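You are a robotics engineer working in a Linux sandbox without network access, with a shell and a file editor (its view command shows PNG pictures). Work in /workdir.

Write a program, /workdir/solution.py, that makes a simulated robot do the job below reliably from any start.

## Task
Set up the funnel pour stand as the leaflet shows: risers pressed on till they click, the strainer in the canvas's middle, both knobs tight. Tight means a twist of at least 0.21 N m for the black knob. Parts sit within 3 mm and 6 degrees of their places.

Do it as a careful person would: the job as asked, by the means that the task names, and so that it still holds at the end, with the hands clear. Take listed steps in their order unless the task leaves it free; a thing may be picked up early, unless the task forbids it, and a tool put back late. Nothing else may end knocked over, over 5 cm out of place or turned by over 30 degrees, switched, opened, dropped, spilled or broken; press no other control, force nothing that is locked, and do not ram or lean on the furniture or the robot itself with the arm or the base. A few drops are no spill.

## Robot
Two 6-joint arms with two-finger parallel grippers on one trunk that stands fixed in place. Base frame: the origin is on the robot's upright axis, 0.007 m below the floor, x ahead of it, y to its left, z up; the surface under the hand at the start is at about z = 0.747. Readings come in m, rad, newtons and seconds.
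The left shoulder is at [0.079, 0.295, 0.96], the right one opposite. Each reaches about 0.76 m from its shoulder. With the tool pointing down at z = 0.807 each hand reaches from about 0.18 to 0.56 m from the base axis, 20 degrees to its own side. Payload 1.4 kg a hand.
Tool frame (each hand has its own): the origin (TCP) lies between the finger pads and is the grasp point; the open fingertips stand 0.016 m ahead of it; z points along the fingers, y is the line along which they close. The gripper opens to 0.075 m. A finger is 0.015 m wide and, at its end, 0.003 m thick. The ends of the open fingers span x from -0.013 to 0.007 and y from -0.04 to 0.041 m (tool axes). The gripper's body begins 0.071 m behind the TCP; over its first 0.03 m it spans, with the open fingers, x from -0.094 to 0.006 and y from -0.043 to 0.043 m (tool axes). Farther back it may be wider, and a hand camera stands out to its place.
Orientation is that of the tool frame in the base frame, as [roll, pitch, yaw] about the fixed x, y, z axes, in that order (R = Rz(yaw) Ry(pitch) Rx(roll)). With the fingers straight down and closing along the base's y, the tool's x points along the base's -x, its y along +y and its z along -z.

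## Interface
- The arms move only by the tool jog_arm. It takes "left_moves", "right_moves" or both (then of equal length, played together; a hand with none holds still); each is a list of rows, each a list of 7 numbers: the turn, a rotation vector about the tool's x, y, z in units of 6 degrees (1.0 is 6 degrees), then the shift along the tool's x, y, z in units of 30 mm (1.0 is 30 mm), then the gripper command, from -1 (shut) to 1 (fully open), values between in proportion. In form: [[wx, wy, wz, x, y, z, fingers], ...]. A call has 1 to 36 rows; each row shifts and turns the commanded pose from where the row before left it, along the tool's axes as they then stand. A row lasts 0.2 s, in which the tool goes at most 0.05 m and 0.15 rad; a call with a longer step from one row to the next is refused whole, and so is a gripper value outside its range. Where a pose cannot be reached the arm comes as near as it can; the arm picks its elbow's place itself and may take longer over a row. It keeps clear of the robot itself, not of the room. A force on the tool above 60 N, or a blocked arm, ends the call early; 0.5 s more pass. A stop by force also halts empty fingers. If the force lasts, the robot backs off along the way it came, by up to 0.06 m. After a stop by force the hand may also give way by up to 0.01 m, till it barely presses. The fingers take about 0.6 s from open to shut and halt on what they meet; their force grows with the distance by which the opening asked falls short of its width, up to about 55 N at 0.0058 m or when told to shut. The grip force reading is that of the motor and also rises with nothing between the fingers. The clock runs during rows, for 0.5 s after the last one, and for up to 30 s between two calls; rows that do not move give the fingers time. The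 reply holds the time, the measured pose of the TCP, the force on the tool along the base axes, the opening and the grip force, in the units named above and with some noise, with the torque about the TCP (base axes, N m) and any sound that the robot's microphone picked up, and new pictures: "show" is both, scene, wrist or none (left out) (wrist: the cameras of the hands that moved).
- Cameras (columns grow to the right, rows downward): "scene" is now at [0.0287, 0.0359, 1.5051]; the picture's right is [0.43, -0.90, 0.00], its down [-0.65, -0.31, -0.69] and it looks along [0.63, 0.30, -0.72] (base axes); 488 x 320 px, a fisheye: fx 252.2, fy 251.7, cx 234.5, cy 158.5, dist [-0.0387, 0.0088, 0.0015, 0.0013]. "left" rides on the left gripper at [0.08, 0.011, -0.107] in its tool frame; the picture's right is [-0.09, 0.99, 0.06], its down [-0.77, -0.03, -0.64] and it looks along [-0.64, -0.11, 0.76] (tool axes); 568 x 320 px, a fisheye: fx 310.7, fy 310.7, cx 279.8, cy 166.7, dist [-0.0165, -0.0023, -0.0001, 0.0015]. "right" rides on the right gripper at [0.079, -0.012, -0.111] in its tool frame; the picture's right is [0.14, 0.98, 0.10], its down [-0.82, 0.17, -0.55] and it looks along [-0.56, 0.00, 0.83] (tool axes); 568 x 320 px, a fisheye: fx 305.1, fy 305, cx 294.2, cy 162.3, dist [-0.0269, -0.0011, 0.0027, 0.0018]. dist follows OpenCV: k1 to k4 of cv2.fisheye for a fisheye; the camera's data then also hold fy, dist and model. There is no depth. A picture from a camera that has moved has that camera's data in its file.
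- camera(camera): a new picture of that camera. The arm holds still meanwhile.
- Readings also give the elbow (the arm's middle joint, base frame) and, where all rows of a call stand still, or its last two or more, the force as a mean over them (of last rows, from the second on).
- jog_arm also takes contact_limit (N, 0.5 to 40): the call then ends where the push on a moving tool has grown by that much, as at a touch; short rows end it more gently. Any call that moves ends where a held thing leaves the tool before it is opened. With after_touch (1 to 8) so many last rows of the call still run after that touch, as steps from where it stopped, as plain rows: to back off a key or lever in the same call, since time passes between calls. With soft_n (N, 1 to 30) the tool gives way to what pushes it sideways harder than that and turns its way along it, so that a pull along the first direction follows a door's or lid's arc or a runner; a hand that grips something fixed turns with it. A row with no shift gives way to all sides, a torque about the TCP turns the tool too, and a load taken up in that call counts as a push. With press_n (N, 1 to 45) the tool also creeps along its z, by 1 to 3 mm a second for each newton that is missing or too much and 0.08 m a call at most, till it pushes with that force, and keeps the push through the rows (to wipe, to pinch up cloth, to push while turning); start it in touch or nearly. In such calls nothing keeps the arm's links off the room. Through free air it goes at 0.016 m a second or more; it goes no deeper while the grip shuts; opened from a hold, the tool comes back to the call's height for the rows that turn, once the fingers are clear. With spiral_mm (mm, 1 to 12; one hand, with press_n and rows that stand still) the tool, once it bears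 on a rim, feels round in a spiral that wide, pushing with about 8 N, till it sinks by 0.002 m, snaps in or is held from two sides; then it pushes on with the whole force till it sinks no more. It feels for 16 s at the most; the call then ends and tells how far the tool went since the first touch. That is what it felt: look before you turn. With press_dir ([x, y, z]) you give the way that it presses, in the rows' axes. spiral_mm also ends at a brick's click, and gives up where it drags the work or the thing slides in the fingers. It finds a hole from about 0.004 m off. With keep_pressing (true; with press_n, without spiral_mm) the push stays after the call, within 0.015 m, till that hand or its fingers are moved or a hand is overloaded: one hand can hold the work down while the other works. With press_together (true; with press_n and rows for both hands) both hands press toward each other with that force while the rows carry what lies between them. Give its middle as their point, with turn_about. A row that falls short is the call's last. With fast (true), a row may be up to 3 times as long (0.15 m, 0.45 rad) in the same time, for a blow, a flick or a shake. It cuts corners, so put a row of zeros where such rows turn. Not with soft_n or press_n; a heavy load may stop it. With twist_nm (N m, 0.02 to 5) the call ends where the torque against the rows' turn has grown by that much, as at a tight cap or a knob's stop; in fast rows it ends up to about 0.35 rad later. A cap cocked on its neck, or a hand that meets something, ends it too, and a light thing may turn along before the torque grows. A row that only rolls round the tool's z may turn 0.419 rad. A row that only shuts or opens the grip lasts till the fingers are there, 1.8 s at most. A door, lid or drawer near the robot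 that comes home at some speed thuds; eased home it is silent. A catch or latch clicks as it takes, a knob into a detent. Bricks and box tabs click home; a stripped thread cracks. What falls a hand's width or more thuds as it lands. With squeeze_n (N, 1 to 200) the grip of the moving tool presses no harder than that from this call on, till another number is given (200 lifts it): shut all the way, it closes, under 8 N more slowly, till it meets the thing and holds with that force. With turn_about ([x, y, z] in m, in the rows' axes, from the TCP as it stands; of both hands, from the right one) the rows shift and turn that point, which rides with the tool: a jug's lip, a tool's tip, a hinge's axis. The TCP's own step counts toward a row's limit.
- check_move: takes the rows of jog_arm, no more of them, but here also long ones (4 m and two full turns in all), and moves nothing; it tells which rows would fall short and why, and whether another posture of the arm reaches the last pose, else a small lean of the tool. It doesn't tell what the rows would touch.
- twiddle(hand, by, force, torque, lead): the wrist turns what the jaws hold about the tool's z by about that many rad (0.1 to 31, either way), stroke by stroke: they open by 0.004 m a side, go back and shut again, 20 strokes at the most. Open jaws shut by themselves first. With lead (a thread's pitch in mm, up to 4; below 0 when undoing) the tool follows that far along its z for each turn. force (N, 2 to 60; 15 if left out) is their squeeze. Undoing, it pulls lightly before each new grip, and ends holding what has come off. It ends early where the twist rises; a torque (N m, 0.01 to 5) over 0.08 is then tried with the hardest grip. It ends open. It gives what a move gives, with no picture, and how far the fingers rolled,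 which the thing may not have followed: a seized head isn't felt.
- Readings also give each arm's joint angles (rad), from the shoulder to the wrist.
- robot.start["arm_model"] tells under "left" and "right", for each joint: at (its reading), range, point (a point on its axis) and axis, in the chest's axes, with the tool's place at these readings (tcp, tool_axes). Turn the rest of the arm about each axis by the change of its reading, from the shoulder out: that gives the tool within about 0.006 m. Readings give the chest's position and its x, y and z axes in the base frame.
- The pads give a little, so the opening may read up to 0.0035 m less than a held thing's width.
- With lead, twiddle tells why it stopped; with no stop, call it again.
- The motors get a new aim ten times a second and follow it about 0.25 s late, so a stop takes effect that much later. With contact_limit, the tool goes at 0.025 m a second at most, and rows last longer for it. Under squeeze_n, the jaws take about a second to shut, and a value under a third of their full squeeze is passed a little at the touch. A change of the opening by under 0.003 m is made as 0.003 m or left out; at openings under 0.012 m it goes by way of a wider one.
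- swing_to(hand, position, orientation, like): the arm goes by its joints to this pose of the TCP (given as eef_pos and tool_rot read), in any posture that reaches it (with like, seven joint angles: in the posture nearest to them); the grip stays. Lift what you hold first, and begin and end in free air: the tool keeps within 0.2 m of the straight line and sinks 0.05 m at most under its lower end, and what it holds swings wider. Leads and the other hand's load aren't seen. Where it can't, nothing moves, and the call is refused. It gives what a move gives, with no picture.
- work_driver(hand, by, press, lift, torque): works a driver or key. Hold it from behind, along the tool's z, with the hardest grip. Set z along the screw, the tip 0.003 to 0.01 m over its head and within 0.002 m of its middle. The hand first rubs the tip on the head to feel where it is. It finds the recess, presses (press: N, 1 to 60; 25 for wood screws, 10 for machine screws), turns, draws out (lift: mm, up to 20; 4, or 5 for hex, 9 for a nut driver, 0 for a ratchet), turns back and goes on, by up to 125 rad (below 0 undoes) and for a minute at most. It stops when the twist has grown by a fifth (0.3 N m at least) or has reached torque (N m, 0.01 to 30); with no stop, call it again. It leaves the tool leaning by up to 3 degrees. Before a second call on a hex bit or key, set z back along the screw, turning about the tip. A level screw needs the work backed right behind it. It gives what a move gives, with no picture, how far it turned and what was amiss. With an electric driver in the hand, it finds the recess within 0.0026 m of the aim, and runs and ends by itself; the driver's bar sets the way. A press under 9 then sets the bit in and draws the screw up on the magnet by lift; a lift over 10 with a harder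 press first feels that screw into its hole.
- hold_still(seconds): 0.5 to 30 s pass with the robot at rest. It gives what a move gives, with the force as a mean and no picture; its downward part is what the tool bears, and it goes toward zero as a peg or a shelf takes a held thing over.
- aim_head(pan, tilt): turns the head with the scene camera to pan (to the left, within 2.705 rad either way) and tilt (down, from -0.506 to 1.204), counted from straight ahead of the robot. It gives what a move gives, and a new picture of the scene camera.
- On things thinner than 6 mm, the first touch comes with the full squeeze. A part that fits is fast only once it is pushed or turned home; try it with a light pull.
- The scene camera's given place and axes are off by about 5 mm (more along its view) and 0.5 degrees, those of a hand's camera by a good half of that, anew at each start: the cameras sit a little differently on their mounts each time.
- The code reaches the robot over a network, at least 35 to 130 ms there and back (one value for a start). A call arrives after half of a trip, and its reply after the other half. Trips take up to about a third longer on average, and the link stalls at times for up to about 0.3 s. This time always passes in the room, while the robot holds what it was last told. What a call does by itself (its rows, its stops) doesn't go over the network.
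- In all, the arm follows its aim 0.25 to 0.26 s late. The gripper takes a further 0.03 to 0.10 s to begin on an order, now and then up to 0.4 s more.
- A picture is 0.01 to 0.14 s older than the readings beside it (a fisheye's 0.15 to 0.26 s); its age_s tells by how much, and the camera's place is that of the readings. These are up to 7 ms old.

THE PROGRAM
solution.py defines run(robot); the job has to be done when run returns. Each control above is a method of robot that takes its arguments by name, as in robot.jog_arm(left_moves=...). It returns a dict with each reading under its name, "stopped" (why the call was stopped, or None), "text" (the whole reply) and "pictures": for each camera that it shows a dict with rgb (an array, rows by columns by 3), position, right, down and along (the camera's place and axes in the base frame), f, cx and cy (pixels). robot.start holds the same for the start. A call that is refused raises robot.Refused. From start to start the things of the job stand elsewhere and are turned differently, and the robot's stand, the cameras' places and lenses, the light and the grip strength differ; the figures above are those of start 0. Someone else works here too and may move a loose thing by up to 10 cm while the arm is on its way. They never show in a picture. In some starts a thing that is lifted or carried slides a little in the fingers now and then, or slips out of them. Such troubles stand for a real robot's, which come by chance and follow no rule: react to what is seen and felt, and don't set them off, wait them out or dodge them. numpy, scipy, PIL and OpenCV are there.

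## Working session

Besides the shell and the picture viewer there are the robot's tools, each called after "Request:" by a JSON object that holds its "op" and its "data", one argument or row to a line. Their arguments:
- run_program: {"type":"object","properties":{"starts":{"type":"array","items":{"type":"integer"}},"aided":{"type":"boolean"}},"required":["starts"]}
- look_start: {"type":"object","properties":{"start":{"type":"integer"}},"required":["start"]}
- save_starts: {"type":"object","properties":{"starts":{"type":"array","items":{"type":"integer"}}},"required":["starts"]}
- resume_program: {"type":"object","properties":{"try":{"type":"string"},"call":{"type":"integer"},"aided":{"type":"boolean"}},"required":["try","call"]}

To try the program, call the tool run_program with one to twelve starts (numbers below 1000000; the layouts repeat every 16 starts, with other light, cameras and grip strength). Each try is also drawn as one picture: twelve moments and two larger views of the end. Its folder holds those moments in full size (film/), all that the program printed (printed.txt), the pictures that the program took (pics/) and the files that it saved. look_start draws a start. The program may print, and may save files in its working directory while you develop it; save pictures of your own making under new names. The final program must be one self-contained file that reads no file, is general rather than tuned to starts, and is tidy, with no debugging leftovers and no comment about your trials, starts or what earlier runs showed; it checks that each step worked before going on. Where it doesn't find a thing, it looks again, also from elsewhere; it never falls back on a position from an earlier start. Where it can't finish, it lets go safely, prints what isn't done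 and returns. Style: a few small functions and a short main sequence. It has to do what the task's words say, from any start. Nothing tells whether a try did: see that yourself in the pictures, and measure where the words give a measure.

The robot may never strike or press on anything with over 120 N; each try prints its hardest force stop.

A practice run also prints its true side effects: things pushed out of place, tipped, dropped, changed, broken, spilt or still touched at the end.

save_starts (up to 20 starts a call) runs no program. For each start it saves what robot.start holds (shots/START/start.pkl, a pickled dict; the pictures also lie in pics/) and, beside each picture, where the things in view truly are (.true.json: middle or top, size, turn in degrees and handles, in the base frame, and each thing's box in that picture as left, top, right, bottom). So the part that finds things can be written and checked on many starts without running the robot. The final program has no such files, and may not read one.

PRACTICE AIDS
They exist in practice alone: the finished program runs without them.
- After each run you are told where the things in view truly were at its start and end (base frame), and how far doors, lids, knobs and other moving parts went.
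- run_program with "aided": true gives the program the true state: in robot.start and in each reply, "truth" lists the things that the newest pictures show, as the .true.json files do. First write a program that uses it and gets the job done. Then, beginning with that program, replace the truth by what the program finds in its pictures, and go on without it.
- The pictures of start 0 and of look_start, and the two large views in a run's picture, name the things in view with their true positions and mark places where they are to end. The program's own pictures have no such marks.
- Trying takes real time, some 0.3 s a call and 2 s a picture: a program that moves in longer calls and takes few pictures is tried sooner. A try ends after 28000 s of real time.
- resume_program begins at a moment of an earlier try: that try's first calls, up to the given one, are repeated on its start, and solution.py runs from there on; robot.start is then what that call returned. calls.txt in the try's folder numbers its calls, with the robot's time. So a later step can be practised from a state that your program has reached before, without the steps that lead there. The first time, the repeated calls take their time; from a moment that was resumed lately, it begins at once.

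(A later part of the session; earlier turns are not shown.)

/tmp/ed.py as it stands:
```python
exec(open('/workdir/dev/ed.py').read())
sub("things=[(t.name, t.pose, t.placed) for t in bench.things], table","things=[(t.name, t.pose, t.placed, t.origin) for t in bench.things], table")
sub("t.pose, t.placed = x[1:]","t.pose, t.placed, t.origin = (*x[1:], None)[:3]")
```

```bash
cd /workdir; cat src/b_view.py src/c_models.py
```

```text
# ---------------------------------------------------------------- pictures

RESTING = [0.01, 0.01, 0.004, 0.012, 0.012, 0.2]  # how far a thing on the table may differ from a guess
OPPONENT = np.array([[0.33, 0.33, 0.33], [1.0, -1.0, 0.0], [0.4, 0.4, -0.8]], np.float32)


def gradients(rgb):
    smooth, level = cv2.GaussianBlur(rgb, (0, 0), 0.8), cv2.GaussianBlur(rgb, (0, 0), 5) + 20
    return [cv2.transform(cv2.Sobel(smooth, -1, a, 1 - a, scale=0.125) / level, OPPONENT) for a in (1, 0)]


def edginess(gx, gy, nx, ny):
    """From 0 to 1: how clearly the gradients show an edge across a normal."""
    across, along = (np.sqrt(np.einsum("ijk,ijk->ij", g, g)) for g in (gx * nx + gy * ny, gx * ny - gy * nx))
    strength = np.maximum(across - 0.7 * along, 0)
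    return strength / (strength + 0.03)


def tint(rgb):
    """Redness, yellowness and brightness, as logarithms."""
    r, g, b = np.moveaxis(np.log(rgb + 12), -1, 0)
    return np.stack([r - g, (r + g) / 2 - b, np.max([r, g, b], axis=0)], axis=-1)


class View:
    """One picture, with its lens, the camera's pose and the things (shape, pose) that may block it."""

    def __init__(self, picture):
        self.rgb = np.ascontiguousarray(picture["rgb"][..., :3], np.float32)
        self.size = np.array(self.rgb.shape[1::-1])
        self.focal = np.array([picture["f"], picture.get("fy", picture["f"])])
        self.centre = np.array([picture["cx"], picture["cy"]])
        self.lens = np.r_[np.asarray(picture["dist"])[::-1], 1.0]
        self.pose = frame(picture["right"], picture["down"], picture["along"], picture["position"])
        self.blockers, self.others = [], []
        self.gradients = gradients(self.rgb)

    def pixels(self, local):
        r = np.maximum(np.hypot(local[..., 0], local[..., 1]), 1e-9)
        theta = np.minimum(np.arctan2(r, local[..., 2]), 1.5)
        return local[..., :2] * (theta * np.polyval(self.lens, theta ** 2) / r)[..., None] * self.focal + self.centre

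    def project(self, points):
        return self.pixels(apply(inv(self.pose), points))

    def rays(self, pixels):
        flat = (np.asarray(pixels, float) - self.centre) / self.focal
        theta = bent = norm(flat, axis=-1, keepdims=True)
        for _ in range(5):
            theta = bent / np.polyval(self.lens, theta ** 2)
        return np.concatenate([unit(flat) * np.sin(theta), np.cos(theta)], axis=-1) @ self.pose[:3, :3].T

    def on_level(self, pixels, z):
        rays = self.rays(pixels)
        return self.pose[:3, 3] + rays * (z - self.pose[2, 3]) / np.minimum(rays[..., 2:], -1e-3)

    def sample(self, image, pixels):
        grid = np.asarray(pixels, np.float32)
        out = cv2.remap(image, grid.reshape(len(grid), -1, 2), None, cv2.INTER_LINEAR, borderMode=cv2.BORDER_REPLICATE)
        return out.reshape(grid.shape[:-1] + image.shape[2:])

    def shows(self, points):
        uv = self.project(points)
        clear = ((uv > 3) & (uv < self.size - 4)).all(axis=1) & (norm((uv - self.centre) / self.focal, axis=1) < 0.98)
        clear[clear] = ~hidden(self.blockers + self.others, points[clear], self.pose[:3, 3])
        return clear

    def outline(self, shape, pose):
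        """The shape's visible edge samples: own points, pixels, normals in the picture and lengths."""
        index = shape.outline(apply(inv(pose), self.pose[:3, 3]))
        index = index[self.shows(apply(pose, shape.points[index]))]
        points, half = shape.points[index], shape.tangents[index] / 2
        a, uv, b = self.project(apply(pose, np.array([points - half, points, points + half])))
        return points, uv, unit(b - a) @ [[0, 1], [-1, 0]], np.minimum(norm(b - a, axis=1), 6)

    def edginess(self, pixels, normals):
        """Edginess across each sample's normal, at pixels given as samples by places."""
        return edginess(*(self.sample(g, pixels) for g in self.gradients), *normals.T.astype(np.float32)[..., None, None])


class Edges:
    """The edges that a picture offers near a shape's outline, and how a pose agrees with them."""

    def __init__(self, view, shape, pose, reach):
        self.view = view
        self.points, self.uv, self.normals, self.length = view.outline(shape, pose)
        steps = np.arange(-reach - 1, reach + 2)
        e = np.zeros((0, len(steps)))
        if len(self.uv):
            e = view.edginess(self.uv[:, None] + self.normals[:, None] * steps[:, None], self.normals)
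        before, here, after = e[:, :-2], e[:, 1:-1], e[:, 2:]
        self.strength = np.where((here >= before) & (here > after), np.maximum(here - 0.12, 0), 0)
        self.offsets = steps[1:-1] + np.clip((after - before) / (4 * here - 2 * before - 2 * after + 1e-6), -0.5, 0.5)

    def travel(self, local_pose):
        return ((self.view.pixels(apply(local_pose, self.points)) - self.uv) * self.normals).sum(axis=1)

    def match(self, travel, width):
        """For each sample: how far off its likeliest edge lies (pixels), and that edge's weight."""
        miss = self.offsets - travel[:, None]
        weight = self.strength * np.exp(-0.5 * (miss / width) ** 2)
        rows, best = np.arange(len(miss)), weight.argmax(axis=1)
        return miss[rows, best], weight[rows, best]


def fit(views, shape, pose, slack, prior=None, widths=(5, 2.5, 1.3)):
    """Fits a shape's edges to pictures. slack is the prior pose's uncertainty: three shifts and three turns, or six such steps.

    Returns the pose, a score from 0 to 1 and the information matrix that the pictures gave."""
    prior = pose if prior is None else prior
    stiffness = inv(slack.T @ slack if np.ndim(slack) == 2 else np.diag(np.square(slack)))
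    for width in widths:
        found = [Edges(view, shape, pose, int(2 * width + 2)) for view in views]
        for _ in range(4):
            info, pull, score, total = np.zeros((6, 6)), np.zeros(6), 0.0, 10.0
            trials = [pose] + [nudged(pose, 1e-5 * e) for e in np.eye(6)]
            for edges in found:
                back = inv(edges.view.pose)
                travel = np.array([edges.travel(back @ T) for T in trials])
                slope = (travel[1:] - travel[0]) / 1e-5
                miss, weight = edges.match(travel[0], width)
                weighted = slope * weight * edges.length / (6 * width ** 2)
                info, pull = info + weighted @ slope.T, pull + weighted @ miss
                score, total = score + weight @ edges.length, total + edges.length.sum()
            pose = nudged(pose, np.linalg.solve(info + stiffness, pull + stiffness @ gap(pose, prior)))
    return pose, score / total, info


def slide(view, shape, pose, reach, count=1):
    """The best shifts of the shape's outline over the picture, as turns about the camera."""
    _, uv, normals, length = view.outline(shape, pose)
    if len(uv) < 8:
        return [np.eye(4)]
    keep = slice(None, None, 1 + len(uv) // 200)
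    uv, normals, length = uv[keep], normals[keep], length[keep]
    eye, rays = view.pose[:3, 3], view.rays(uv)
    middle = unit(rays.mean(axis=0))
    first = unit(np.cross(middle, view.pose[:3, 0]))
    axes = np.array([first, np.cross(middle, first)]) / view.focal[0]
    flow = np.stack([view.project(eye + rays + np.cross(axis, rays)) - uv for axis in axes], axis=1)
    steps = np.arange(-(reach // 2), reach // 2 + 1) * 2.0
    grid = np.stack(np.meshgrid(steps, steps), axis=-1).reshape(-1, 2)
    score = (length @ view.edginess(uv[:, None] + grid @ flow, normals)).reshape(len(steps), -1).astype(np.float32)
    peaks = np.where(score >= cv2.dilate(score, np.ones((5, 5))), score, 0).ravel()
    return [shift(eye) @ turn(grid[i] @ axes) @ shift(-eye) for i in np.argsort(-peaks)[:count]]


def likeness(view, colour, table, points):
    """From 0 to 1: how much the picture at these points has a colour (low and high tints) and not the table's."""
    seen = tint(view.sample(view.rgb, view.project(points)))
    relative = seen - table[2] * Z
    alike = np.exp(-0.5 * (((relative - relative.clip(*colour)) / [0.08, 0.1, 0.15]) ** 2).sum(axis=-1))
    if colour is not WOOD:
        alike *= 1 - np.exp(-0.5 * (((seen - table) / [0.08, 0.1, 0.4]) ** 2).sum(axis=-1))
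    return np.where(view.shows(points.reshape(-1, 3)).reshape(alike.shape), alike, 0.1).astype(np.float32)


def sweep(view, shape, poses, span, coloured):
    """Slides a shape's outline at each pose over a top view of the table. Returns the best matches as (score, pose)."""
    eye = view.pose[:3, 3]
    middle = np.r_[poses[0][:2, 3], apply(poses[0], shape.points)[:, 2].mean()]
    cell = max(0.8 * norm(middle - eye) / view.focal[0], min(shape.radius / 22, 0.004))
    (nx, ny), rim = (np.array(span) / cell).astype(int), int(1.8 * shape.radius / cell)
    plane = middle + np.moveaxis(np.mgrid[-nx - rim:nx + rim + 1, -ny - rim:ny + rim + 1, 0:1][..., 0], 0, -1) * cell
    shown = view.shows(plane.reshape(-1, 3)).reshape(plane.shape[:2])
    gy, gx = gradients(view.sample(cv2.GaussianBlur(view.rgb, (0, 0), 0.4 * cell * view.focal[0] / norm(middle - eye)), view.project(plane)))
    edges = [np.where(shown, edginess(gx, gy, *np.float32([np.sin(a), -np.cos(a)])), 0.2) for a in np.arange(12) * np.pi / 12]
    alike, scores = coloured(plane), []
    for pose in poses:
        index = shape.outline(apply(inv(pose), eye))
        ends = apply(pose, shape.points[index] + np.multiply.outer([-0.5, 0.5], shape.tangents[index])) - eye
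        a, b = (ends * (middle[2] - eye[2]) / ends[..., 2:] + eye - middle)[..., :2] / cell
        length = np.cumsum(norm(b - a, axis=1))
        even = np.searchsorted(length, np.linspace(0, length[-1], 64))
        places, ways = ((a + b)[even] / 2).clip(-rim, rim), np.round(np.arctan2(*(b - a)[even].T[::-1]) * 12 / np.pi).astype(int) % 12
        inside = 0.55 * places[::4] + 0.45 * places.mean(axis=0)
        outline = sum(edges[k][i:i + 2 * nx + 1, j:j + 2 * ny + 1] for k, (i, j) in zip(ways, places.round().astype(int) + rim))
        colour = sum(alike[i:i + 2 * nx + 1, j:j + 2 * ny + 1] for i, j in inside.round().astype(int) + rim)
        scores.append(outline * np.sqrt(colour))
    scores = np.array(scores)
    peaks = np.argwhere(scores >= np.maximum(maximum_filter(scores, 7, mode="wrap"), 0.7 * scores.max()))
    peaks = peaks[np.argsort(-scores[tuple(peaks.T)])[:5]]
    return [(scores[k, i, j], shift((i - nx) * cell, (j - ny) * cell, 0) @ poses[k]) for k, i, j in peaks]


def search(view, thing, centre, span):
    """The likeliest resting pose of a thing within span (x, y) of a point on the table, and its score."""
    kind, best = thing.kind, (0.0, None)
    around = centre + np.mgrid[-1:1:15j, -1:1:15j, 0:1].reshape(3, -1).T * (np.r_[span, 0] + kind.shape.radius)
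    around = around[view.shows(around)]
    if len(around) < 10:
        return best
    coloured = partial(likeness, view, thing.colour, np.median(tint(view.sample(view.rgb, view.project(around))), axis=0))
    matches = []
    for rest in kind.rests:
        yaws = np.arange(0, 360 // kind.sides if abs(rest[2, 2]) > 0.99 else 360, 7.5 if kind.shape.radius < 0.1 else 3) * DEG
        odds = 1.0 if rest is kind.rests[0] else 0.88
        matches += [(odds * score, odds, pose) for score, pose in sweep(view, kind.shape, shift(centre) @ spin(Z, yaws) @ rest, span, coloured)]
    for _, odds, start in sorted(matches, key=lambda match: -match[0])[:7]:
        if kind.shape.half[2] * norm(start[:2, 3] - centre[:2]) > 2 * MM * (view.pose[2, 3] - centre[2]):  # a tall thing looks different there
            start = sweep(view, kind.shape, start[None], (0.02, 0.02), coloured)[0][1]
        pose, score, _ = fit([view], kind.shape, start, RESTING, widths=(3, 2, 1.3))
        inside = apply(pose, 0.55 * kind.shape.points + 0.45 * kind.shape.points.mean(axis=0))
        best = max(best, (odds * score * np.sqrt(coloured(inside).mean()), pose), key=lambda found: found[0])
    return best


def stud_first(view, thing, pose):
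    """Turns a post's pose end for end where the picture shows its stud at the other end."""
    def evidence(pose):
        stud = apply(pose, np.outer([0.133, 0.136, 0.139], Z))
        sight, before = unit(view.pose[:3, 3] - stud[1]), 0 if thing.pose is None else 0.04 * thing.pose[:3, 2] @ pose[:3, 2]
        if not (view.shows(stud).all() and -0.55 < sight @ pose[:3, 2] < 0.7):
            return before
        across = np.outer([-0.008, 0, 0.008], unit(np.cross(sight, pose[:3, 2])))
        left, middle, right = tint(view.sample(view.rgb, view.project(stud + across[:, None]))).mean(axis=1) * [2, 1.5, 1]
        return before + min(norm(middle - left), norm(middle - right)) - 0.22

    return max(pose, pose @ shift(POST_LENGTH * MM * Z) @ spin(X, np.pi), key=evidence) if thing.kind is POST else pose


def track(view, shape, pose, slack, reach, spread=(0, 0, 0, 0, 0, 0)):
    """Fits a shape that lies within reach pixels of a pose, or of poses spread around it. Returns pose and score."""
    starts = [nudged(pose, np.array(step)) for step in itertools.product(*({-s, 0, s} for s in spread))]
    fits = [fit([view], shape, move @ start, slack, start)[:2]
            for start in starts for move in [np.eye(4), *slide(view, shape, start, reach, 2)]]
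    return max(fits, key=lambda found: found[1])


# ---------------------------------------------------------------- the robot's shape and joints

FINGER_OUTLINE = np.array([(6.0, 23.1, -63), (8.2, 22.3, -52.7), (7.6, 6.35, -12.9), (7.4, 1.8, 13.4),
                           (5.5, 0.05, 16.85), (-7.15, -0.45, 13.3), (-41.7, 1.2, -27.4)])
FINGER_TIP = np.array([(7, 0, 16), (7, 2, 16), (-7, 0, 15), (-7, 2, 15), (7, 2, -65), (7, 14, -65), (-74, 2, -65)])
FINGER_ROOT = np.array([(7.5, 1, -12), (7.5, 6, -12), (8, 23, -53), (8, 23, -70), (8, 3, -70), (-40, 3, -70)])
FINGERS = {side: Shape([piece * [1, side, 1] for piece in (FINGER_TIP, FINGER_ROOT)]) for side in (1, -1)}
SLIDE = Shape([box((-94, -18), 58, (-90, -60)), box((-20, 8), (-60, 0), (-80, -61))])
LINKS = [Shape([box((-100, -20), 40, (-30, 270))], step=1000), Shape([box((-80, 36), 38, (-36, 110))], step=1000),
         Shape([box((-80, -8), 36, (-200, -80)), box((0, 100), 30, (-136, -95))], step=1000)]

# Balls (x, y, z, radius) that fill the moving parts, for keeping clear of things.
FINGER_BALLS = MM * np.array([(5, 1, 14, 2), (-5, 1, 13, 2), (3.5, 1, 4, 3.5), (-11, 1, 4, 3.5), (2, 2, -8, 5),
                              (-10, 2, -8, 5), (-20, 2, -8, 5), (0, 5, -22, 7), (-16, 4, -22, 6), (-31, 3, -22, 6),
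                              (-2, 8, -38, 10), (-24, 7, -38, 9), (-44, 4, -38, 8), (-4, 12, -56, 12),
                              (-30, 11, -56, 11), (-58, 9, -56, 10), (-84, 6, -66, 10)])
HAND_BALLS = MM * np.array([(x, y, -80, 15) for x in (-79, -44, -9) for y in (-31, 0, 31)]
                           + [(x, y, -70, 10) for x in (-84, -56, -28, -2) for y in (-49, 49)]
                           + [(-44, 0, z, 31) for z in (-110, -140, -170)]
                           + [(20, 0, -105, 14), (50, 0, -110, 14), (84, -12, -118, 16), (84, 12, -118, 16)])
WRIST_BALLS = MM * np.array([(0, 0, 0, 36), (-20, 0, 40, 34), (-45, 0, 74, 34)])
FOREARM_BALLS = MM * np.array([(-60, 0, z, 33) for z in (60, 110, 160, 205)])
TRUNK = Shape([box(172, 430, (700, 856))] + [lathe((85, 850), (85, 990), x=60, y=y, sides=12) for y in (-300, 300)], step=1000)

JOINT_LOW = np.array([-2.583, -1.535, 0.3, -1.535, 0.035, -2.059])
JOINT_HIGH = np.array([3.019, 2.059, 3.054, 1.535, 3.106, 2.059])
UPRIGHT, DOWN = np.eye(4), turn(np.pi * Y)


def hand_blockers(tool, width):
    return [(SLIDE, tool)] + [(FINGERS[side], tool @ shift(side * width / 2 * Y)) for side in FINGERS]


def finger_outline(width):
    return Shape([], [((FINGER_OUTLINE + width / MM / 2 * Y) * [1, side, 1], X) for side in (1, -1)], step=2)


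def links(side, q):
    """The poses of forearm, wrist and tool at joint angles q, for the right (side 1) or left (-1) arm."""
    q = np.moveaxis(q, -1, 0)
    shoulder = shift(0.06, -0.3 * side, 0.96) @ spin(Z, side * q[0]) @ shift(0.02 * X) @ spin(Y, q[1])
    forearm = shoulder @ shift(0.264 * Z) @ spin(Y, q[2])
    wrist = forearm @ shift(-0.06, 0, 0.245) @ spin(Y, q[3])
    roll = wrist @ shift(0.074 * Z) @ spin(X, side * (q[4] - np.pi / 2)) @ spin(Z, side * q[5])
    return forearm, wrist, roll @ shift(0.044, 0, 0.1663)


def joint_angles(side, tool):
    """The inverse of links. A pose out of reach gives an elbow angle below its limit."""
    R = tool[..., :3, :3]
    x, y, z = np.moveaxis(tool[..., :3, 3] - R @ [0.044, 0, 0.1663] - [0.06, -0.3 * side, 0.96], -1, 0)
    bearing = np.arctan2(y, x)
    R = spin(Z, -bearing)[..., :3, :3] @ R
    pitch = np.arctan2(R[..., 0, 2], R[..., 2, 2]) % (2 * np.pi)
    yaw, roll = -np.arcsin(R[..., 1, 2].clip(-1, 1)), np.arctan2(R[..., 1, 0], R[..., 1, 1])
    out, up = np.hypot(x, y) - 0.02 - 0.074 * np.sin(pitch), z - 0.074 * np.cos(pitch)
    upper, fore = 0.264, np.hypot(0.06, 0.245)
    bend = np.arccos(((out ** 2 + up ** 2 - upper ** 2 - fore ** 2) / (2 * upper * fore)).clip(-1, 1))
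    shoulder = np.arctan2(out, up) - np.arctan2(fore * np.sin(bend), upper + fore * np.cos(bend))
    elbow = bend + np.arctan2(0.06, 0.245)
    return np.stack([side * bearing, shoulder, elbow, pitch - shoulder - elbow, np.pi / 2 + side * yaw, side * roll], -1)


def strain(q):
    """A cost that grows as joints near their limits."""
    room = np.minimum(q - JOINT_LOW, JOINT_HIGH - q)
    return np.where(room.min(axis=-1) > 0.05, np.maximum([0.25, 0.25, 0.7, 0.25, 0.25, 0.25] - room, 0) ** 2 @ [40, 40, 14, 40, 40, 40], np.inf)


# ---------------------------------------------------------------- the kit

def grips(points, tilts, depth, leans=(0,)):
    """Tool poses in a part's frame that close along its y on a point, depth ahead of the TCP."""
    return np.array([shift(np.array(point) * MM) @ spin(X, lean * DEG) @ spin(Y, tilt * DEG) @ DOWN @ shift(-depth * MM * Z)
                     for point in points for lean in leans for tilt in tilts])


def lying(tilt, height, middle):
    """A resting pose: the part's axis tilted, with the point at `middle` along it at `height`."""
    return shift(height * MM * Z) @ spin(Y, tilt * DEG) @ shift(-middle * MM * Z)


def prised(dip):
    """The pose of a canvas in shut fingers that dip, against a level one that prises them apart."""
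    tip = np.array([CANVAS_BITE - 75, 0, 17]) * MM
    return shift(tip) @ spin(Y, dip) @ shift(-tip - (CANVAS_BITE * np.sin(dip) + 17 * (np.cos(dip) - 1)) / 2 * MM * Z)


class Kind:
    """What is known of a sort of thing. `sides` counts its equal turns about its own z."""

    def __init__(self, shape, sides, rests=(UPRIGHT,), grips=None, squeeze=200):
        self.shape, self.sides, self.grips, self.squeeze = shape, sides, grips, squeeze
        self.spare, self.weight, self.foot = 0.016, 0.0, np.zeros(3)
        self.play = np.array([2 * MM, 0.7 * MM, 2 * MM, 0.015, 0.06, 0.015])
        self.spins = self.turns = spin(Z, np.arange(sides) * 2 * np.pi / sides)
        self.rests, self.steady, self.drops, self.swivels = rests, rests[:1], self.spins, [0]
        self.body = self.detail = shape

    def width(self, grips):
        return np.ptp(apply(inv(grips), self.shape.corners)[..., 1], axis=-1)


ROUND = 24
PAN_FLOOR, POST_LENGTH, SPAN, PEG = 8.5, 126.0, 125.0, 42.0
PAN_FITTINGS = ([box((s * SPAN - 17, s * SPAN + 17), 17, (PAN_FLOOR, 34)) for s in (-1, 1)]
                + [lathe((4.05, PAN_FLOOR), (4.05, 18.2), x=a * PEG, y=b * PEG, sides=12) for a in (-1, 1) for b in (-1, 1)]
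                + [box(60, (-95.4, -90.3), (11.6, 20))])
SOCKET_MOUTHS = [hole(14.55, 34, x=s * SPAN, sides=4) for s in (-1, 1)]
PAN_RIM = np.vstack([lathe((10, 0), (12, 17), (11, 19), x=a * 142.3, y=b * 82.8, sides=16) for a in (-1, 1) for b in (-1, 1)])
PAN_DETAIL = Shape(PAN_FITTINGS, SOCKET_MOUTHS, step=3)
PAN_BODY = Shape([*PAN_FITTINGS, box(155, 95, (0, PAN_FLOOR))]
                 + [box(*span, (0, 20)) * [s, s, 1] for s in (-1, 1) for span in ((155, (89, 95)), ((149, 155), 95))])
PAN = Kind(Shape(PAN_FITTINGS, SOCKET_MOUTHS, [PAN_RIM], step=8), 1)
STAND = Kind(Shape([box(100, 30, (0, 4)), box(100, 22, (4, 36))], [hole(10, 36, x=x) for x in (-70, 0, 70)], step=8, bold=2), 2)
LEAFLET = Kind(Shape([np.array([(x, y, z) for y in (-210, 210) for x, z in ((-67, 0), (67, 265), (67, 0))], float)], step=12), 1)
REST = Kind(Shape([box(35, 35, (0, 50))], step=6), 4)
TRESTLE = Kind(Shape([box(84, 6, (0, 14))] + [box((x - 6, x + 6), 30, (0, 14)) for x in (-90, 90)], step=8), 2)

RISER = Kind(Shape([lathe((15, 0), (15, 30)), lathe((6.7, 30), (6.7, 36.5), (3.8, 39))], [hole(4.5, 0, -Z)]), ROUND,
             [lying(90, 15, 19.5), UPRIGHT], np.concatenate([grips([(0, 0, 18)], np.arange(-135, 136, 7.5), 7),
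                                                   shift(19.5 * MM * Z) @ spin(X, [-np.pi / 2, np.pi / 2]) @ shift(-8 * MM * Z)]))
KNOB = Kind(Shape([lathe((15.8, 5), (15.8, 16), sides=8), lathe((9, 0), (9, 5))], [hole(4.1, 16), hole(4.1, 0, -Z)]), 8,
            [UPRIGHT], grips([(0, 0, 11.5)], np.arange(-67.5, 46, 7.5), 9.5), 30)
STRAINER = Kind(Shape([lathe((18.6, 0), (25.8, 24.5))]), ROUND,
                [UPRIGHT], grips([(0, 0, 24)], np.arange(-60, 53, 7.5), 5), 7)
FUNNEL = Kind(Shape([lathe((3.8, 0), (8.9, 16), (8.9, 25)), lathe((12.4, 25), (12.4, 27), (23, 51), (23, 66))]), ROUND,
              [UPRIGHT, lying(71, 14.3, 33), lying(180, 33, 33)], grips([(0, 0, 58)], np.arange(-120, 121, 7.5), 4), 12)
POST = Kind(Shape([box(9.6, 9.6, (0, POST_LENGTH)), lathe((3.7, POST_LENGTH), (3.6, 142), sides=12)], step=6), 4,
            [lying(90, 10, 71)], np.concatenate([grips([(0, 0, 65), (0, 0, 90), (0, 0, 112)], np.arange(-130, 131, 5), 10.5),
                                              grips([(0, 0, 20), (0, 0, 40)], (-115, -90, -65, 65, 90, 115), 10.5)]))
BRIDGE = Kind(Shape([box(145, 17.8, (0, 10))], [hole(4.5, 10, x=x) for x in (-SPAN, SPAN)]
                    + [hole(9.6, 10, x=x) for x in (-56, 0, 56)], step=8, bold=3), 2,
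              [shift(14 * MM * Z)], grips([(-66, 0, 6)], np.arange(-45, 46, 7.5), 11, (0, -10, 10)))
CANVAS_BITE = 23  # by which the fingertips reach over the canvas's edge; any deeper, they would wedge its rest in the frame
CANVAS_EDGE = [shift((CANVAS_BITE - 91) * MM, y * MM, 8.5 * MM) @ spin(Z, yaw * DEG) @ spin(Y, np.pi / 2) @ spin(Z, roll * DEG)
               for y in (-10, 0, 10) for yaw in range(-30, 31, 15) for roll in (-90, 90)]
CANVAS = Kind(Shape([box(75, 75, (0, 17))], step=8), 4, [shift(36 * MM * Z)], np.array(CANVAS_EDGE), 30)
CANVAS.spins = np.array([side @ prised(dip * DEG) for side in CANVAS.spins for dip in (15, 20, 25, 30, 35)])
CANVAS.spare, BRIDGE.foot = 0.028, -SPAN * MM * X
RISER.drops = np.array([side @ shift(abs(tilt) * 0.25 * MM * Z) @ spin(Y, tilt * DEG)
                        for side in RISER.spins for tilt in (0, -15, 15, -22.5, 22.5)])
PAN.body, PAN.detail = PAN_BODY, PAN_DETAIL
POST.weight, BRIDGE.weight, CANVAS.weight = 1.2, 0.6, 0.6
POST.play = BRIDGE.play = POST.play * [0.6, 0.5, 0.6, 0.5, 0.1, 0.5]
POST.swivels = BRIDGE.swivels = CANVAS.swivels = np.arange(-9, 10, 3) * DEG
RISER.steady, FUNNEL.steady, BRIDGE.steady, CANVAS.steady = RISER.rests, FUNNEL.rests[1:2], [], []

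# Colours: the lowest and highest redness, yellowness and brightness against the table.
WHITE, BLACK = ((-0.1, -0.1, -0.5), (0.16, 0.24, 2)), ((-0.1, -0.15, -3), (0.16, 0.2, -0.5))
YELLOW, WOOD = ((0.05, 0.8, -0.6), (0.4, 4, 2)), ((0.1, 0.2, -1.0), (0.6, 1.4, 0.5))
PINK, PURPLE = ((0.45, -0.2, -0.5), (1.1, 0.3, 1)), ((0.45, -1.2, -3), (2.0, -0.05, -0.3))
TEAL = (-2.5, -1.2, -3), (-0.5, -0.1, 0.2)
KIT = [("leaflet", LEAFLET, WHITE), ("drip pan", PAN, WHITE), ("canvas", CANVAS, WHITE), ("bridge", BRIDGE, WOOD),
       ("funnel stand", STAND, WOOD), ("strainer", STRAINER, PINK), ("purple funnel", FUNNEL, PURPLE),
       ("teal funnel", FUNNEL, TEAL), *[("riser", RISER, YELLOW)] * 4, *[("post", POST, WHITE)] * 2,
       ("white funnel", FUNNEL, WHITE), *[("knob", KNOB, BLACK)] * 2]
```

```bash
cd /workdir; cat dev/ed.py dev/S.py dev/L.sh dev/R.sh dev/rd.py dev/vz.py dev/dl.py; ls dev runs | head -120; df -h /workdir | tail -1; nproc; free -m
```

```text
import glob
def sub(old,new,count=1):
    hits=[f for f in glob.glob('/workdir/src/*.py')+['/workdir/dev/hook.py'] if old in open(f).read()]
    assert len(hits)==1 and open(hits[0]).read().count(old)==count,(old,hits)
    s=open(hits[0]).read();open(hits[0],'w').write(s.replace(old,new))
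def redef(head,new):
    """replaces the def/class starting with `head`"""
    hits=[f for f in glob.glob('/workdir/src/*.py')+['/workdir/dev/hook.py'] if '\n'+head in open(f).read()];assert len(hits)==1,(head,hits)
    L=open(hits[0]).read().split('\n');i=[k for k,l in enumerate(L) if l.startswith(head)];assert len(i)==1,(head,i);i=i[0]
    ind=len(head)-len(head.lstrip());j=i+1
    while j<len(L) and (not L[j].strip() or len(L[j])-len(L[j].lstrip())>ind): j+=1
    while not L[j-1].strip(): j-=1
    L[i:j]=new.strip('\n').split('\n') if new else [];open(hits[0],'w').write('\n'.join(L))
"""S.py run : one-line history per start"""
import sys,glob,re
for d in sorted(glob.glob('/workdir/runs/%s_start*'%sys.argv[1]),key=lambda d:int(d.split('start')[1])):
    o=[]
    if not glob.glob(d+'/log.txt'): continue
    for l in open(d+'/log.txt'):
        m=re.search(r'#(\d+) (DONE|SETBACK|TIGHT|cpu|.*Error)(.*)',l)
        if not m: continue
        n,k,t=m.groups()
        if k=='DONE': o.append('%s:%s'%(n,t.split()[0][:3].upper()))
        elif k=='SETBACK': o.append('%s!%s'%(n,re.sub(r'stopped in row \d+ \(\w+ hand\): |; the commanded.*|\bthe ','',t.strip().split(' ',1)[1])[:40]))
        elif k=='TIGHT':
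            r=float(re.search(r'float64\((.*?)\)',t).group(1))
            if r<0.003:o.append('%s:tight%.0f'%(n,r*1000))
        else:o.append(l[8:].strip()[-200:])
    print(d.split('start')[1]+')',' '.join(o))
#!/bin/bash
# L.sh run/start pattern [tail]
grep -E "$2" /workdir/runs/${1/\//_start}/log.txt | cut -c8- | tr -s ' ' | sed 's/array//g; s/\[ /[/g' | cut -c1-${4:-190} | tail -${3:-40}
#!/bin/bash
# R.sh run/start from to [exclude-regex] [width]
awk -v a=$2 -v b=$3 '{n=substr($2,2)+0} n>=a && n<=b' /workdir/runs/${1/\//_start}/log.txt | grep -vE "${4:-trim|review}" | cut -c8- | tr -s ' ' | sed 's/array//g; s/\[ /[/g; s/; the commanded pose is now the measured one//' | cut -c1-${5:-190}
exec(open('/workdir/dev/vz.py').read())
import sys
np.set_printoptions(precision=1,suppress=True,linewidth=200)
L=entries(sys.argv[1]);h=sys.argv[2];a,b=map(int,sys.argv[3:5])
for e in L:
    r=e['r']
    if a<=e['i']<=b and h+'_eef_pos' in r:
        T=[(np.array(t['centre'])*1000,t['yaw'],t['tilt']) for t in r.get('truth') or [] if len(sys.argv)>5 and sys.argv[5] in t['name'] and norm(np.array(t['centre'])-r[h+'_eef_pos'])<.1]
        print(e['i'],e['n'][:5],'t%.1f'%r['clock'],np.array(r[h+'_eef_pos'])*1000,'F',np.array(r[h+'_wrist_force']),'M',r[h+'_moment'],'w',r[h+'_gripper_width'],r[h+'_gripper_force'],*T[:1])
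exec(open('/workdir/dev/dl.py').read())
fk0,ik0=fk,ik
import os
for f in sorted(glob.glob('/workdir/src/[a-y]_*.py')): exec(compile(open(f).read(),f,'exec'))
def draw(view,items,scale=2,crop=None,gamma=0.8,flip=True):
    im=cv2.resize(((view.rgb/255)**gamma*255).astype(np.uint8),None,fx=scale,fy=scale,interpolation=cv2.INTER_CUBIC)
    cols=[(255,0,0),(0,255,0),(0,80,255),(255,0,255),(0,255,255)]
    for k,(sh,T) in enumerate(items):
        _,uv,n,l=view.outline(sh,T)
        for u,nn,ll in zip(uv,n,l):
            t=np.array([nn[1],-nn[0]])*ll*0.2
            a,b=[tuple(int(round(x*16)) for x in (u+s*t+0.5)*scale-0.5) for s in(-1,1)]
            cv2.line(im,a,b,cols[k%5],1,cv2.LINE_AA,4)
    if crop is not None:
        c=(view.project(np.asarray(crop[0]))+.5)*scale;r=int(crop[1]*scale)
        im=cv2.getRectSubPix(im,(2*r,2*r),(float(int(c[0]))+.5,float(int(c[1]))+.5))
    return np.ascontiguousarray(im[::-1,::-1]) if flip and view.size[0]==568 else im
def tpose(t): return shift(t['centre'])@turn(Z*t['yaw']*DEG)
def rrect(a,b,r,z):
    return np.array([[sx*(a-r)+r*np.cos(t),sy*(b-r)+r*np.sin(t),z] for k,(sx,sy) in enumerate([(1,1),(-1,1),(-1,-1),(1,-1)]) for t in k*np.pi/2+np.linspace(0,np.pi/2,5)])
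from scipy.spatial import cKDTree
def bundle(make,par,D,fixed=(),widths=(4,4,3,3,2,2,1.5,1.5,1.2,1.2,1,1),slack=[.02]*3+[.1]*3,sig=3.0):
    """D: list of [views, pose, prior]"""
    keys=[k for k in par if k not in fixed];par=dict(par)
    for w in widths:
        S=make(**par);dP=[]
        for k in keys:
            S2=make(**dict(par,**{k:par[k]+0.002}));d=(S2.points[cKDTree(S2.points).query(S.points)[1]]-S.points)/0.002
            d[norm(d,axis=1)>0.004]=0;dP.append(d)
        tree=cKDTree(S.points);H=np.eye(len(keys))/sig**2;g=np.zeros(len(keys));sc=[]
        for d in D:
            d[1],s,_=fit(d[0],S,d[1],slack,d[2] if len(d)>2 else None,(w,));sc.append(s);T=d[1]
            A=np.zeros((6+len(keys),)*2);A[:6,:6]=np.diag(1/np.square(slack));b=np.zeros(len(A))
            if len(d)>2:b[:6]=A[:6,:6]@gap(T,d[2])
            for v in d[0]:
                e=Edges(v,S,T,int(2*w+2));B=inv(v.pose)
                if not len(e.uv):continue
                idx=tree.query(e.points)[1]
                J=[e.travel(B@nudged(T,1e-5*x))/1e-5 for x in np.eye(6)]
                J+=[((v.project(apply(T,e.points+0.01*x[idx]))-e.uv)*e.normals).sum(1)/0.01 for x in dP]
                J=np.array(J);m,wt=e.match(np.zeros(len(idx)),w);W=J*wt*e.length/(6*w*w);A+=W@J.T;b+=W@m
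            K=A[6:,:6]@inv(A[:6,:6]);H+=A[6:,6:]-K@A[:6,6:];g+=b[6:]-K@b[:6]
        for k,x in zip(keys,np.linalg.solve(H,g)): par[k]=round(float(par[k]+1.5*x),2)
    print(round(np.mean(sc),3),par);return par,sc
def load(run,tags=None):
    """views with finger-calibrated camera; v.tool = reading"""
    P=pics(run);out=[]
    for h in SIDE:
        Q=[p for p in P if p['cam']==h]
        if not Q: continue
        V=[View(p) for p in Q]
        M=[inv(rd(p['r'],h))@v.pose for p,v in zip(Q,V)];given=nudged(M[0],np.median([gap(M[0],m) for m in M],axis=0))
        W=[View(p) for p in Q[:6]]
        for v in W:v.pose=given
        F=fit(W,finger_outline(.075),np.eye(4),[.003]*3+[.004]*3,widths=(12,8,5,2.5,1.3))[0];mount=inv(F)@given
        for p,v in zip(Q,V):
            v.tool=v.pose@inv(given);v.mount=mount;v.pose=v.tool@mount;v.h=h;v.tag=p['tag'];v.truth=p['truth'];v.r=p['r'];v.cmd=p['cmd']
            v.blockers=hand_blockers(v.tool,p['r'][h+'_gripper_width'])
            if tags is None or p['tag'] in tags: out.append(v)
    return out,P[0]['truth']

def looks(run,tag=None,only=None):
    out=[]
    for e in entries(run):
        if 'pose' in e and (tag is None or e['tag']==tag) and (only is None or e['i'] in only):
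            h=e['k']['camera'];v=View(e['r']['pictures'][h]);v.given=v.pose;v.pose=e['pose'];v.h=h;v.e=e;v.tag=e['tag'];v.i=e['i'];v.truth=e['r'].get('truth');v.blockers=hand_blockers(e['tool'],e['width']);out.append(v)
    return out
def true_pose(t, kind):
    return shift(t['centre']) @ spin(Z, (t['yaw'] + (180 if kind is POST else 0)) * DEG) @ spin(Y, t['tilt'] * DEG) @ shift(-kind.shape.centre[2] * Z)
exec(open('/workdir/dev/base0.py').read())
import glob,json
from PIL import Image, ImageDraw
def pics(run):
    out=[]
    for tag,h,cmd,r in pickle.load(open(f'/workdir/runs/{run}/log.pkl','rb')):
        if 'clock' in r: last=r
        for c,p in r['pictures'].items(): out.append(dict(p,tag=tag,cam=c,cmd=cmd,truth=r.get('truth'),r=last))
    return out
def grid(ims,cols,out='/tmp/m.png'):
    w=max(i.shape[1] for i in ims);h=max(i.shape[0] for i in ims)
    W=np.zeros((h*((len(ims)+cols-1)//cols),w*min(cols,len(ims)),3),np.uint8)
    for k,i in enumerate(ims): W[h*(k//cols):h*(k//cols)+i.shape[0],w*(k%cols):w*(k%cols)+i.shape[1]]=i if i.ndim==3 else i[...,None]
    Image.fromarray(W).save(out)
def lab(im,t):
    im=np.ascontiguousarray(im);cv2.putText(im,str(t),(3,14),0,0.5,(0,0,0),3);cv2.putText(im,str(t),(3,14),0,0.5,(255,255,0),1);return im
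def entries(run):
    f=open('/workdir/runs/%s/log.pkl'%run.replace('/','_start'),'rb')
    while True:
        try: e=pickle.load(f)
        except Exception: return
        yield from (e if isinstance(e,list) else [e])
dev:
L.sh
R.sh
S.py
a5.py
a6.py
armdata.pkl
armdata2.pkl
armdata2.py
armfit.py
armfit2.py
armfit3.py
base0.py
bl.py
build.sh
cal.pkl
caldata.py
calfit.py
check.py
clear.py
crops.py
data.py
det.py
det0.pkl
det1.pkl
det10.pkl
det11.pkl
det12.pkl
det13.pkl
det14.pkl
det15.pkl
det2.pkl
det3.pkl
det4.pkl
det5.pkl
det6.pkl
det7.pkl
det8.pkl
det9.pkl
dl.py
e1.py
e10.py
e11.py
e12.py
e13.py
e14.py
e15.py
e16.py
e17.py
e18.py
e19.py
e2.py
e3.py
e4.py
e5.py
e6.py
e7.py
e8.py
e9.py
ed.py
er.py
fitfinger.py
fitpan.py
fitpan2.py
fitparts.py
full.py
hook.py
hyst.py
l3.py
late.py
leads.py
mont.py
moved.py
par.sh
plotsteps.py
rd.py
reach.py
scenes.pkl
selfc.py
selfc2.py
short.py
show.py
sim.py
sim1.py
simbase.py
stud.py
tail.py
tight.py
top.py
tp.py
unsnap.py
vz.py
why.py

runs:
002_start1
003_start0
004_start0
004_start5
005_start0
005_start1
005_start10
005_start2
005_start7
005_start8
006_start1
006_start2
006_start8
007_start0
007_start3
008_start0
009_start0
010_start3
011_start3
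012_start3
013_start11
013_start3
013_start4
013_start5
013_start6
/dev/vda        252G  8.0G   74G  10% /
2
               total        used        free      shared  buff/cache   available
Mem:            3984         331        2324          13        1563        3652
Swap:              0           0           0
```

```bash
cd /workdir; python3 dev/S.py 052; for s in 0 10 15 2 12 6 7 11; do echo "== $s"; grep -c "out of reach" runs/052_start$s/log.txt; grep "out of reach" runs/052_start$s/log.txt | cut -c1-12 | tr '\n' ' ' | cut -c1-400; echo; done
```

```text
0) 336:RIS 429:RIS 537:RIS 730:RIS 774:CAN 859:STR 1051:POS 1212:POS 1274:BRI 1528:KNO 1726:KNO 1851:PUR 1899:WHI 1951:TEA 1953 cpu 241.651
2) 251!arm was blocked 292!arm was blocked 401!arm was blocked 440!arm was blocked 476:tight-10 494!stand isn't where it was seen 559!stand isn't where it was seen 676!stand isn't where it was seen 700!stand isn't where it was seen 728 cpu 146.443
6) 220:RIS 360:RIS 492!riser doesn't click 529!riser doesn't click 612:RIS 765:RIS 849:CAN 894:STR 1015:POS 1115:POS 1279:BRI 1675 cpu 207.848
7) 171:RIS 260:RIS 341:RIS 459:RIS 645!canvas isn't where it was seen 690!canvas isn't where it was seen 708!canvas isn't where it was seen 726!canvas isn't where it was seen 744!canvas isn't where it was seen 750 cpu 128.555
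10) 80:tight-2 183:RIS 194!riser isn't where it was seen 285:RIS 296!riser isn't where it was seen 396:RIS 510:RIS 598:CAN 644:STR 803:POS 867:POS 929:BRI 1488:KNO 1904:KNO 1993:PUR 2015!funnel fingers missed white funnel 2100:WHI 2122!funnel fingers missed teal funnel in run / line 1615, in run / line 1595, in install / line 1341, in is_seated / line 895, in look_at / line 876, in use / line 737, in travel / line 690, in relax / line 1642, in call TimeoutError: cap 2180 cpu 218.541
11) 225:RIS 304:RIS 431:RIS 509:RIS 553:CAN 606:STR 629!held thing left tool 737!post isn't to be found 883:POS 989!post isn't to be found 1085!post isn't to be found 1191!post isn't to be found 1287!post isn't to be found 1394!post isn't to be found 1490!post isn't to be found 1597!post isn't to be found 1693!post isn't to be found 1699 cpu 292.528
12) 206!arm was blocked 293!stand isn't where it was seen 486!fingers missed riser 550!stand isn't where it was seen 691!riser isn't where it was seen 743!riser isn't to be found 855!stand isn't where it was seen 867!no hand can bring riser to its place 885 cpu 244.702
15) 178:RIS 183:tight-1 200:tight2 260:RIS 348:RIS 488:RIS 535:CAN 603:STR 704:POS 724:tight-22 825:POS 899:BRI 1174:KNO 1508:KNO 1521!funnel fingers missed purple funnel 1606:PUR 1606:tight2 1657:WHI 1672!funnel fingers missed teal funnel 1734:TEA 1736 cpu 191.095
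== 0
3
 582.3 #329   584.7 #331  2605.0 #1554 

== 10
0

== 15
0

== 2
9
 932.9 #479   953.9 #498  1208.8 #640  1262.0 #680  1272.0 #684  1287.0 #692  1297.2 #704  1323.0 #721  1331.3 #726  

== 12
90
 564.4 #298   565.1 #299   567.8 #303   569.4 #305   571.0 #307   572.5 #309   574.1 #311   575.6 #313   577.2 #315   578.8 #317   580.3 #319   581.9 #321   583.5 #323   585.0 #325   586.6 #327   588.1 #329   589.7 #331   591.3 #333   592.8 #335   594.4 #337   596.0 #339   597.5 #341   599.1 #343   600.6 #345   602.2 #347   603.8 #349   605.3 #351   607.0 #353   608.6 #355   610.1 #357   611.7 #35

== 6
0

== 7
0

== 11
0
```

```bash
cd /workdir; for s in 0 10 15; do echo "== $s"; dev/L.sh 052/$s "felt|DONE riser" 400 150 | awk '{print} /DONE riser/{n++} n==4{exit}' | sed 's/tilt.*ERR/ERR/' ; done
```

```text
== 0
#216 felt [0. 0. 0.] [-0.1 1.8 9.3 -9.1 -6.6 -0.1] TRUE [43.8 43.2 18.5] ERR [-1.9 0.8 -0.7]
#228 felt [0. 0. 0.] [0.3 1.9 10.6 -13.9 0.7 0.1] TRUE [42.8 43.3 18.5] ERR [-0.4 0.9 0.6]
#238 felt [1.5 0.8 0. ] [0.2 3.6 10. -19.1 -0.1 -3.4] TRUE [42.8 45.3 18.5] ERR [-0.6 0.7 0. ]
#249 felt [-1.5 -0.8 0. ] [1.2 -0.1 10.3 -0.3 -6.2 -3.3] TRUE [44.7 41.2 18.5] ERR [-1.7 0.7 0.3]
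#265 felt [1.5 -0.9 0. ] [1.3 3.3 10.1 -2.7 11.6 3.4] TRUE [44.8 45.2 18.5] ERR [-1.3 0.2 0.1]
#277 felt [-1.5 0.8 0. ] [-0.2 0.3 10.2 -27.8 24.4 -0.3] TRUE [42.8 43.3 18.5] ERR [-0.5 -0.4 0.2]
#288 felt [-0. -1.7 0. ] [2.2 0.5 9.2 -5.7 2.9 -6.3] TRUE [44.7 42.2 18.5] ERR [-0.5 0.4 -0.8]
#298 felt [0. 1.7 0. ] [-0.7 2.1 11. -12.2 23.1 3.3] TRUE [41.8 44.3 18.5] ERR [-0. 0. 1.]
#310 felt [3. 1.2 0. ] [-0.9 4. 10.5 -12.5 21.2 -2.7] TRUE [41.8 46.3 18.5] ERR [-0.3 -0.1 0.5]
#326 felt [-3. 1.2 0. ] [-0.2 -0.9 0.4 -2.7 8.2 -5. ] TRUE [42.7 41.3 8.5] ERR [-0.8 -0.1 0.4]
#336 DONE riser TRUE [42.7 41.3 7.5] ERR [-0.7 0.7 1. ]
#422 felt [0. 0. 0.] [-0. -0. 0.5 -9.7 4.4 -2.1] TRUE [-41.3 42.7 8.5] ERR [-0.7 -0.6 0.5]
#429 DONE riser TRUE [-41.3 41.7 7.5] ERR [-0.7 0.3 1. ]
#517 felt [0. 0. 0.] [0.6 2. 10. -1.9 -4. 2. ] TRUE [43.3 -40.8 18.5] ERR [-0.7 0.8 0. ]
#528 felt [0. 0. 0.] [0. -0. 0.6 -16.7 3.4 0.4] TRUE [42.3 -41.7 8.5] ERR [-0.2 0. 0.6]
#537 DONE riser TRUE [42.3 -42.7 7.5] ERR [-0.3 0.7 1. ]
#645 felt [0. 0. 0.] [0.7 2.9 10.6 2.4 1.9 0.6] TRUE [-40.7 -39.3 18.5] ERR [-0.5 0.2 0.6]
#653 felt [0. 0. 0.] [-0.3 -1.1 11. -24.7 11.6 1.2] TRUE [-41.8 -43.3 18.5] ERR [-0.3 0.6 0.9]
#663 felt [1.5 0.8 0. ] [-0.2 3.7 10.6 -13.8 17. 1.2] TRUE [-41.7 -38.3 18.5] ERR [-0.2 0.3 0.6]
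#678 felt [-1.5 -0.8 0. ] [0.8 -0.7 10.5 -8. -0.1 2.5] TRUE [-40.8 -43.3 18.5] ERR [-0.4 0.8 0.5]
#689 felt [1.5 -0.9 0. ] [0.5 1.5 10.8 -6.8 7.9 -1.4] TRUE [-40.7 -40.3 18.5] ERR [-0.6 -0. 0.8]
#698 felt [-1.5 0.8 0. ] [-1.2 -1.3 11.1 -22.3 14.8 1.4] TRUE [-42.8 -43.3 18.5] ERR [-0.1 0.4 1.1]
#707 felt [-0. -1.7 0. ] [2.5 2.3 10.6 -27.2 4.3 5.5] TRUE [-39.7 -40.3 18.5] ERR [0.3 1.2 0.6]
#722 felt [0. 1.7 0. ] [-1.1 1. 1. 0.1 11.6 -0.2] TRUE [-41.7 -42.3 8.5] ERR [-1.1 1.2 1. ]
#730 DONE riser TRUE [-41.7 -42.3 7.5] ERR [-0.3 0.3 1. ]
== 10
#175 felt [0. 0. 0.] [0.3 0.5 0.3 -6.8 22.7 1.2] TRUE [42.4 41.5 9.5] ERR [0.3 1.1 -0.7]
#183 DONE riser TRUE [42.4 41.5 8.5] ERR [-0.4 0.5 -0. ]
#281 felt [0. 0. 0.] [0.8 -0.7 -0.8 -9.5 16.9 -0.2] TRUE [-41.7 41.5 8.5] ERR [0.9 0.1 -0.8]
#285 DONE riser TRUE [-41.7 41.5 8.5] ERR [-0.3 0.5 -0. ]
#386 felt [0. 0. 0.] [0. 0.2 1. -30. -23.9 -6.4] TRUE [41.7 -41.5 9.5] ERR [-0.2 0.2 -0.1]
#396 DONE riser TRUE [41.7 -41.5 8.5] ERR [0.3 -0.5 -0. ]
#501 felt [0. 0. 0.] [0.2 0. 1.8 -11.1 13.8 0.3] TRUE [-41.5 -41.7 9.5] ERR [-0. -0. 0.8]
#510 DONE riser TRUE [-42.4 -41.5 8.5] ERR [0.4 -0.5 -0. ]
== 15
#168 felt [0. 0. 0.] [0.1 -0.4 0.2 -15.3 7.6 -6.5] TRUE [-41.6 43.3 9.5] ERR [-0.2 -1.3 -0.8]
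#178 DONE riser TRUE [-42.5 42.1 8.5] ERR [0.5 -0.1 -0. ]
#250 felt [0. 0. 0.] [0.5 0.8 1.3 -11.1 -6.9 0.8] TRUE [42.1 42.5 9.5] ERR [0.3 0.6 0.3]
#260 DONE riser TRUE [42.3 41.5 8.5] ERR [-0.3 0.5 -0. ]
#338 felt [0. 0. 0.] [0.3 0.2 0.4 -15.4 -15.4 -0.3] TRUE [-42.4 -40.5 9.5] ERR [0.4 -1. -0.6]
#348 DONE riser TRUE [-42.3 -41.5 8.5] ERR [0.3 -0.5 -0. ]
#464 felt [0. 0. 0.] [-1.4 1.1 10.2 7.1 -15.6 0.1] TRUE [39.2 -40.5 19.5] ERR [1.1 -0.5 -0.8]
#478 felt [0. 0. 0.] [-0.4 0.4 1.2 -7. -34.2 0.5] TRUE [41.3 -41.3 9.5] ERR [-0.4 -0.2 0.1]
#488 DONE riser TRUE [41.5 -42.3 8.5] ERR [0.5 0.3 -0. ]
```

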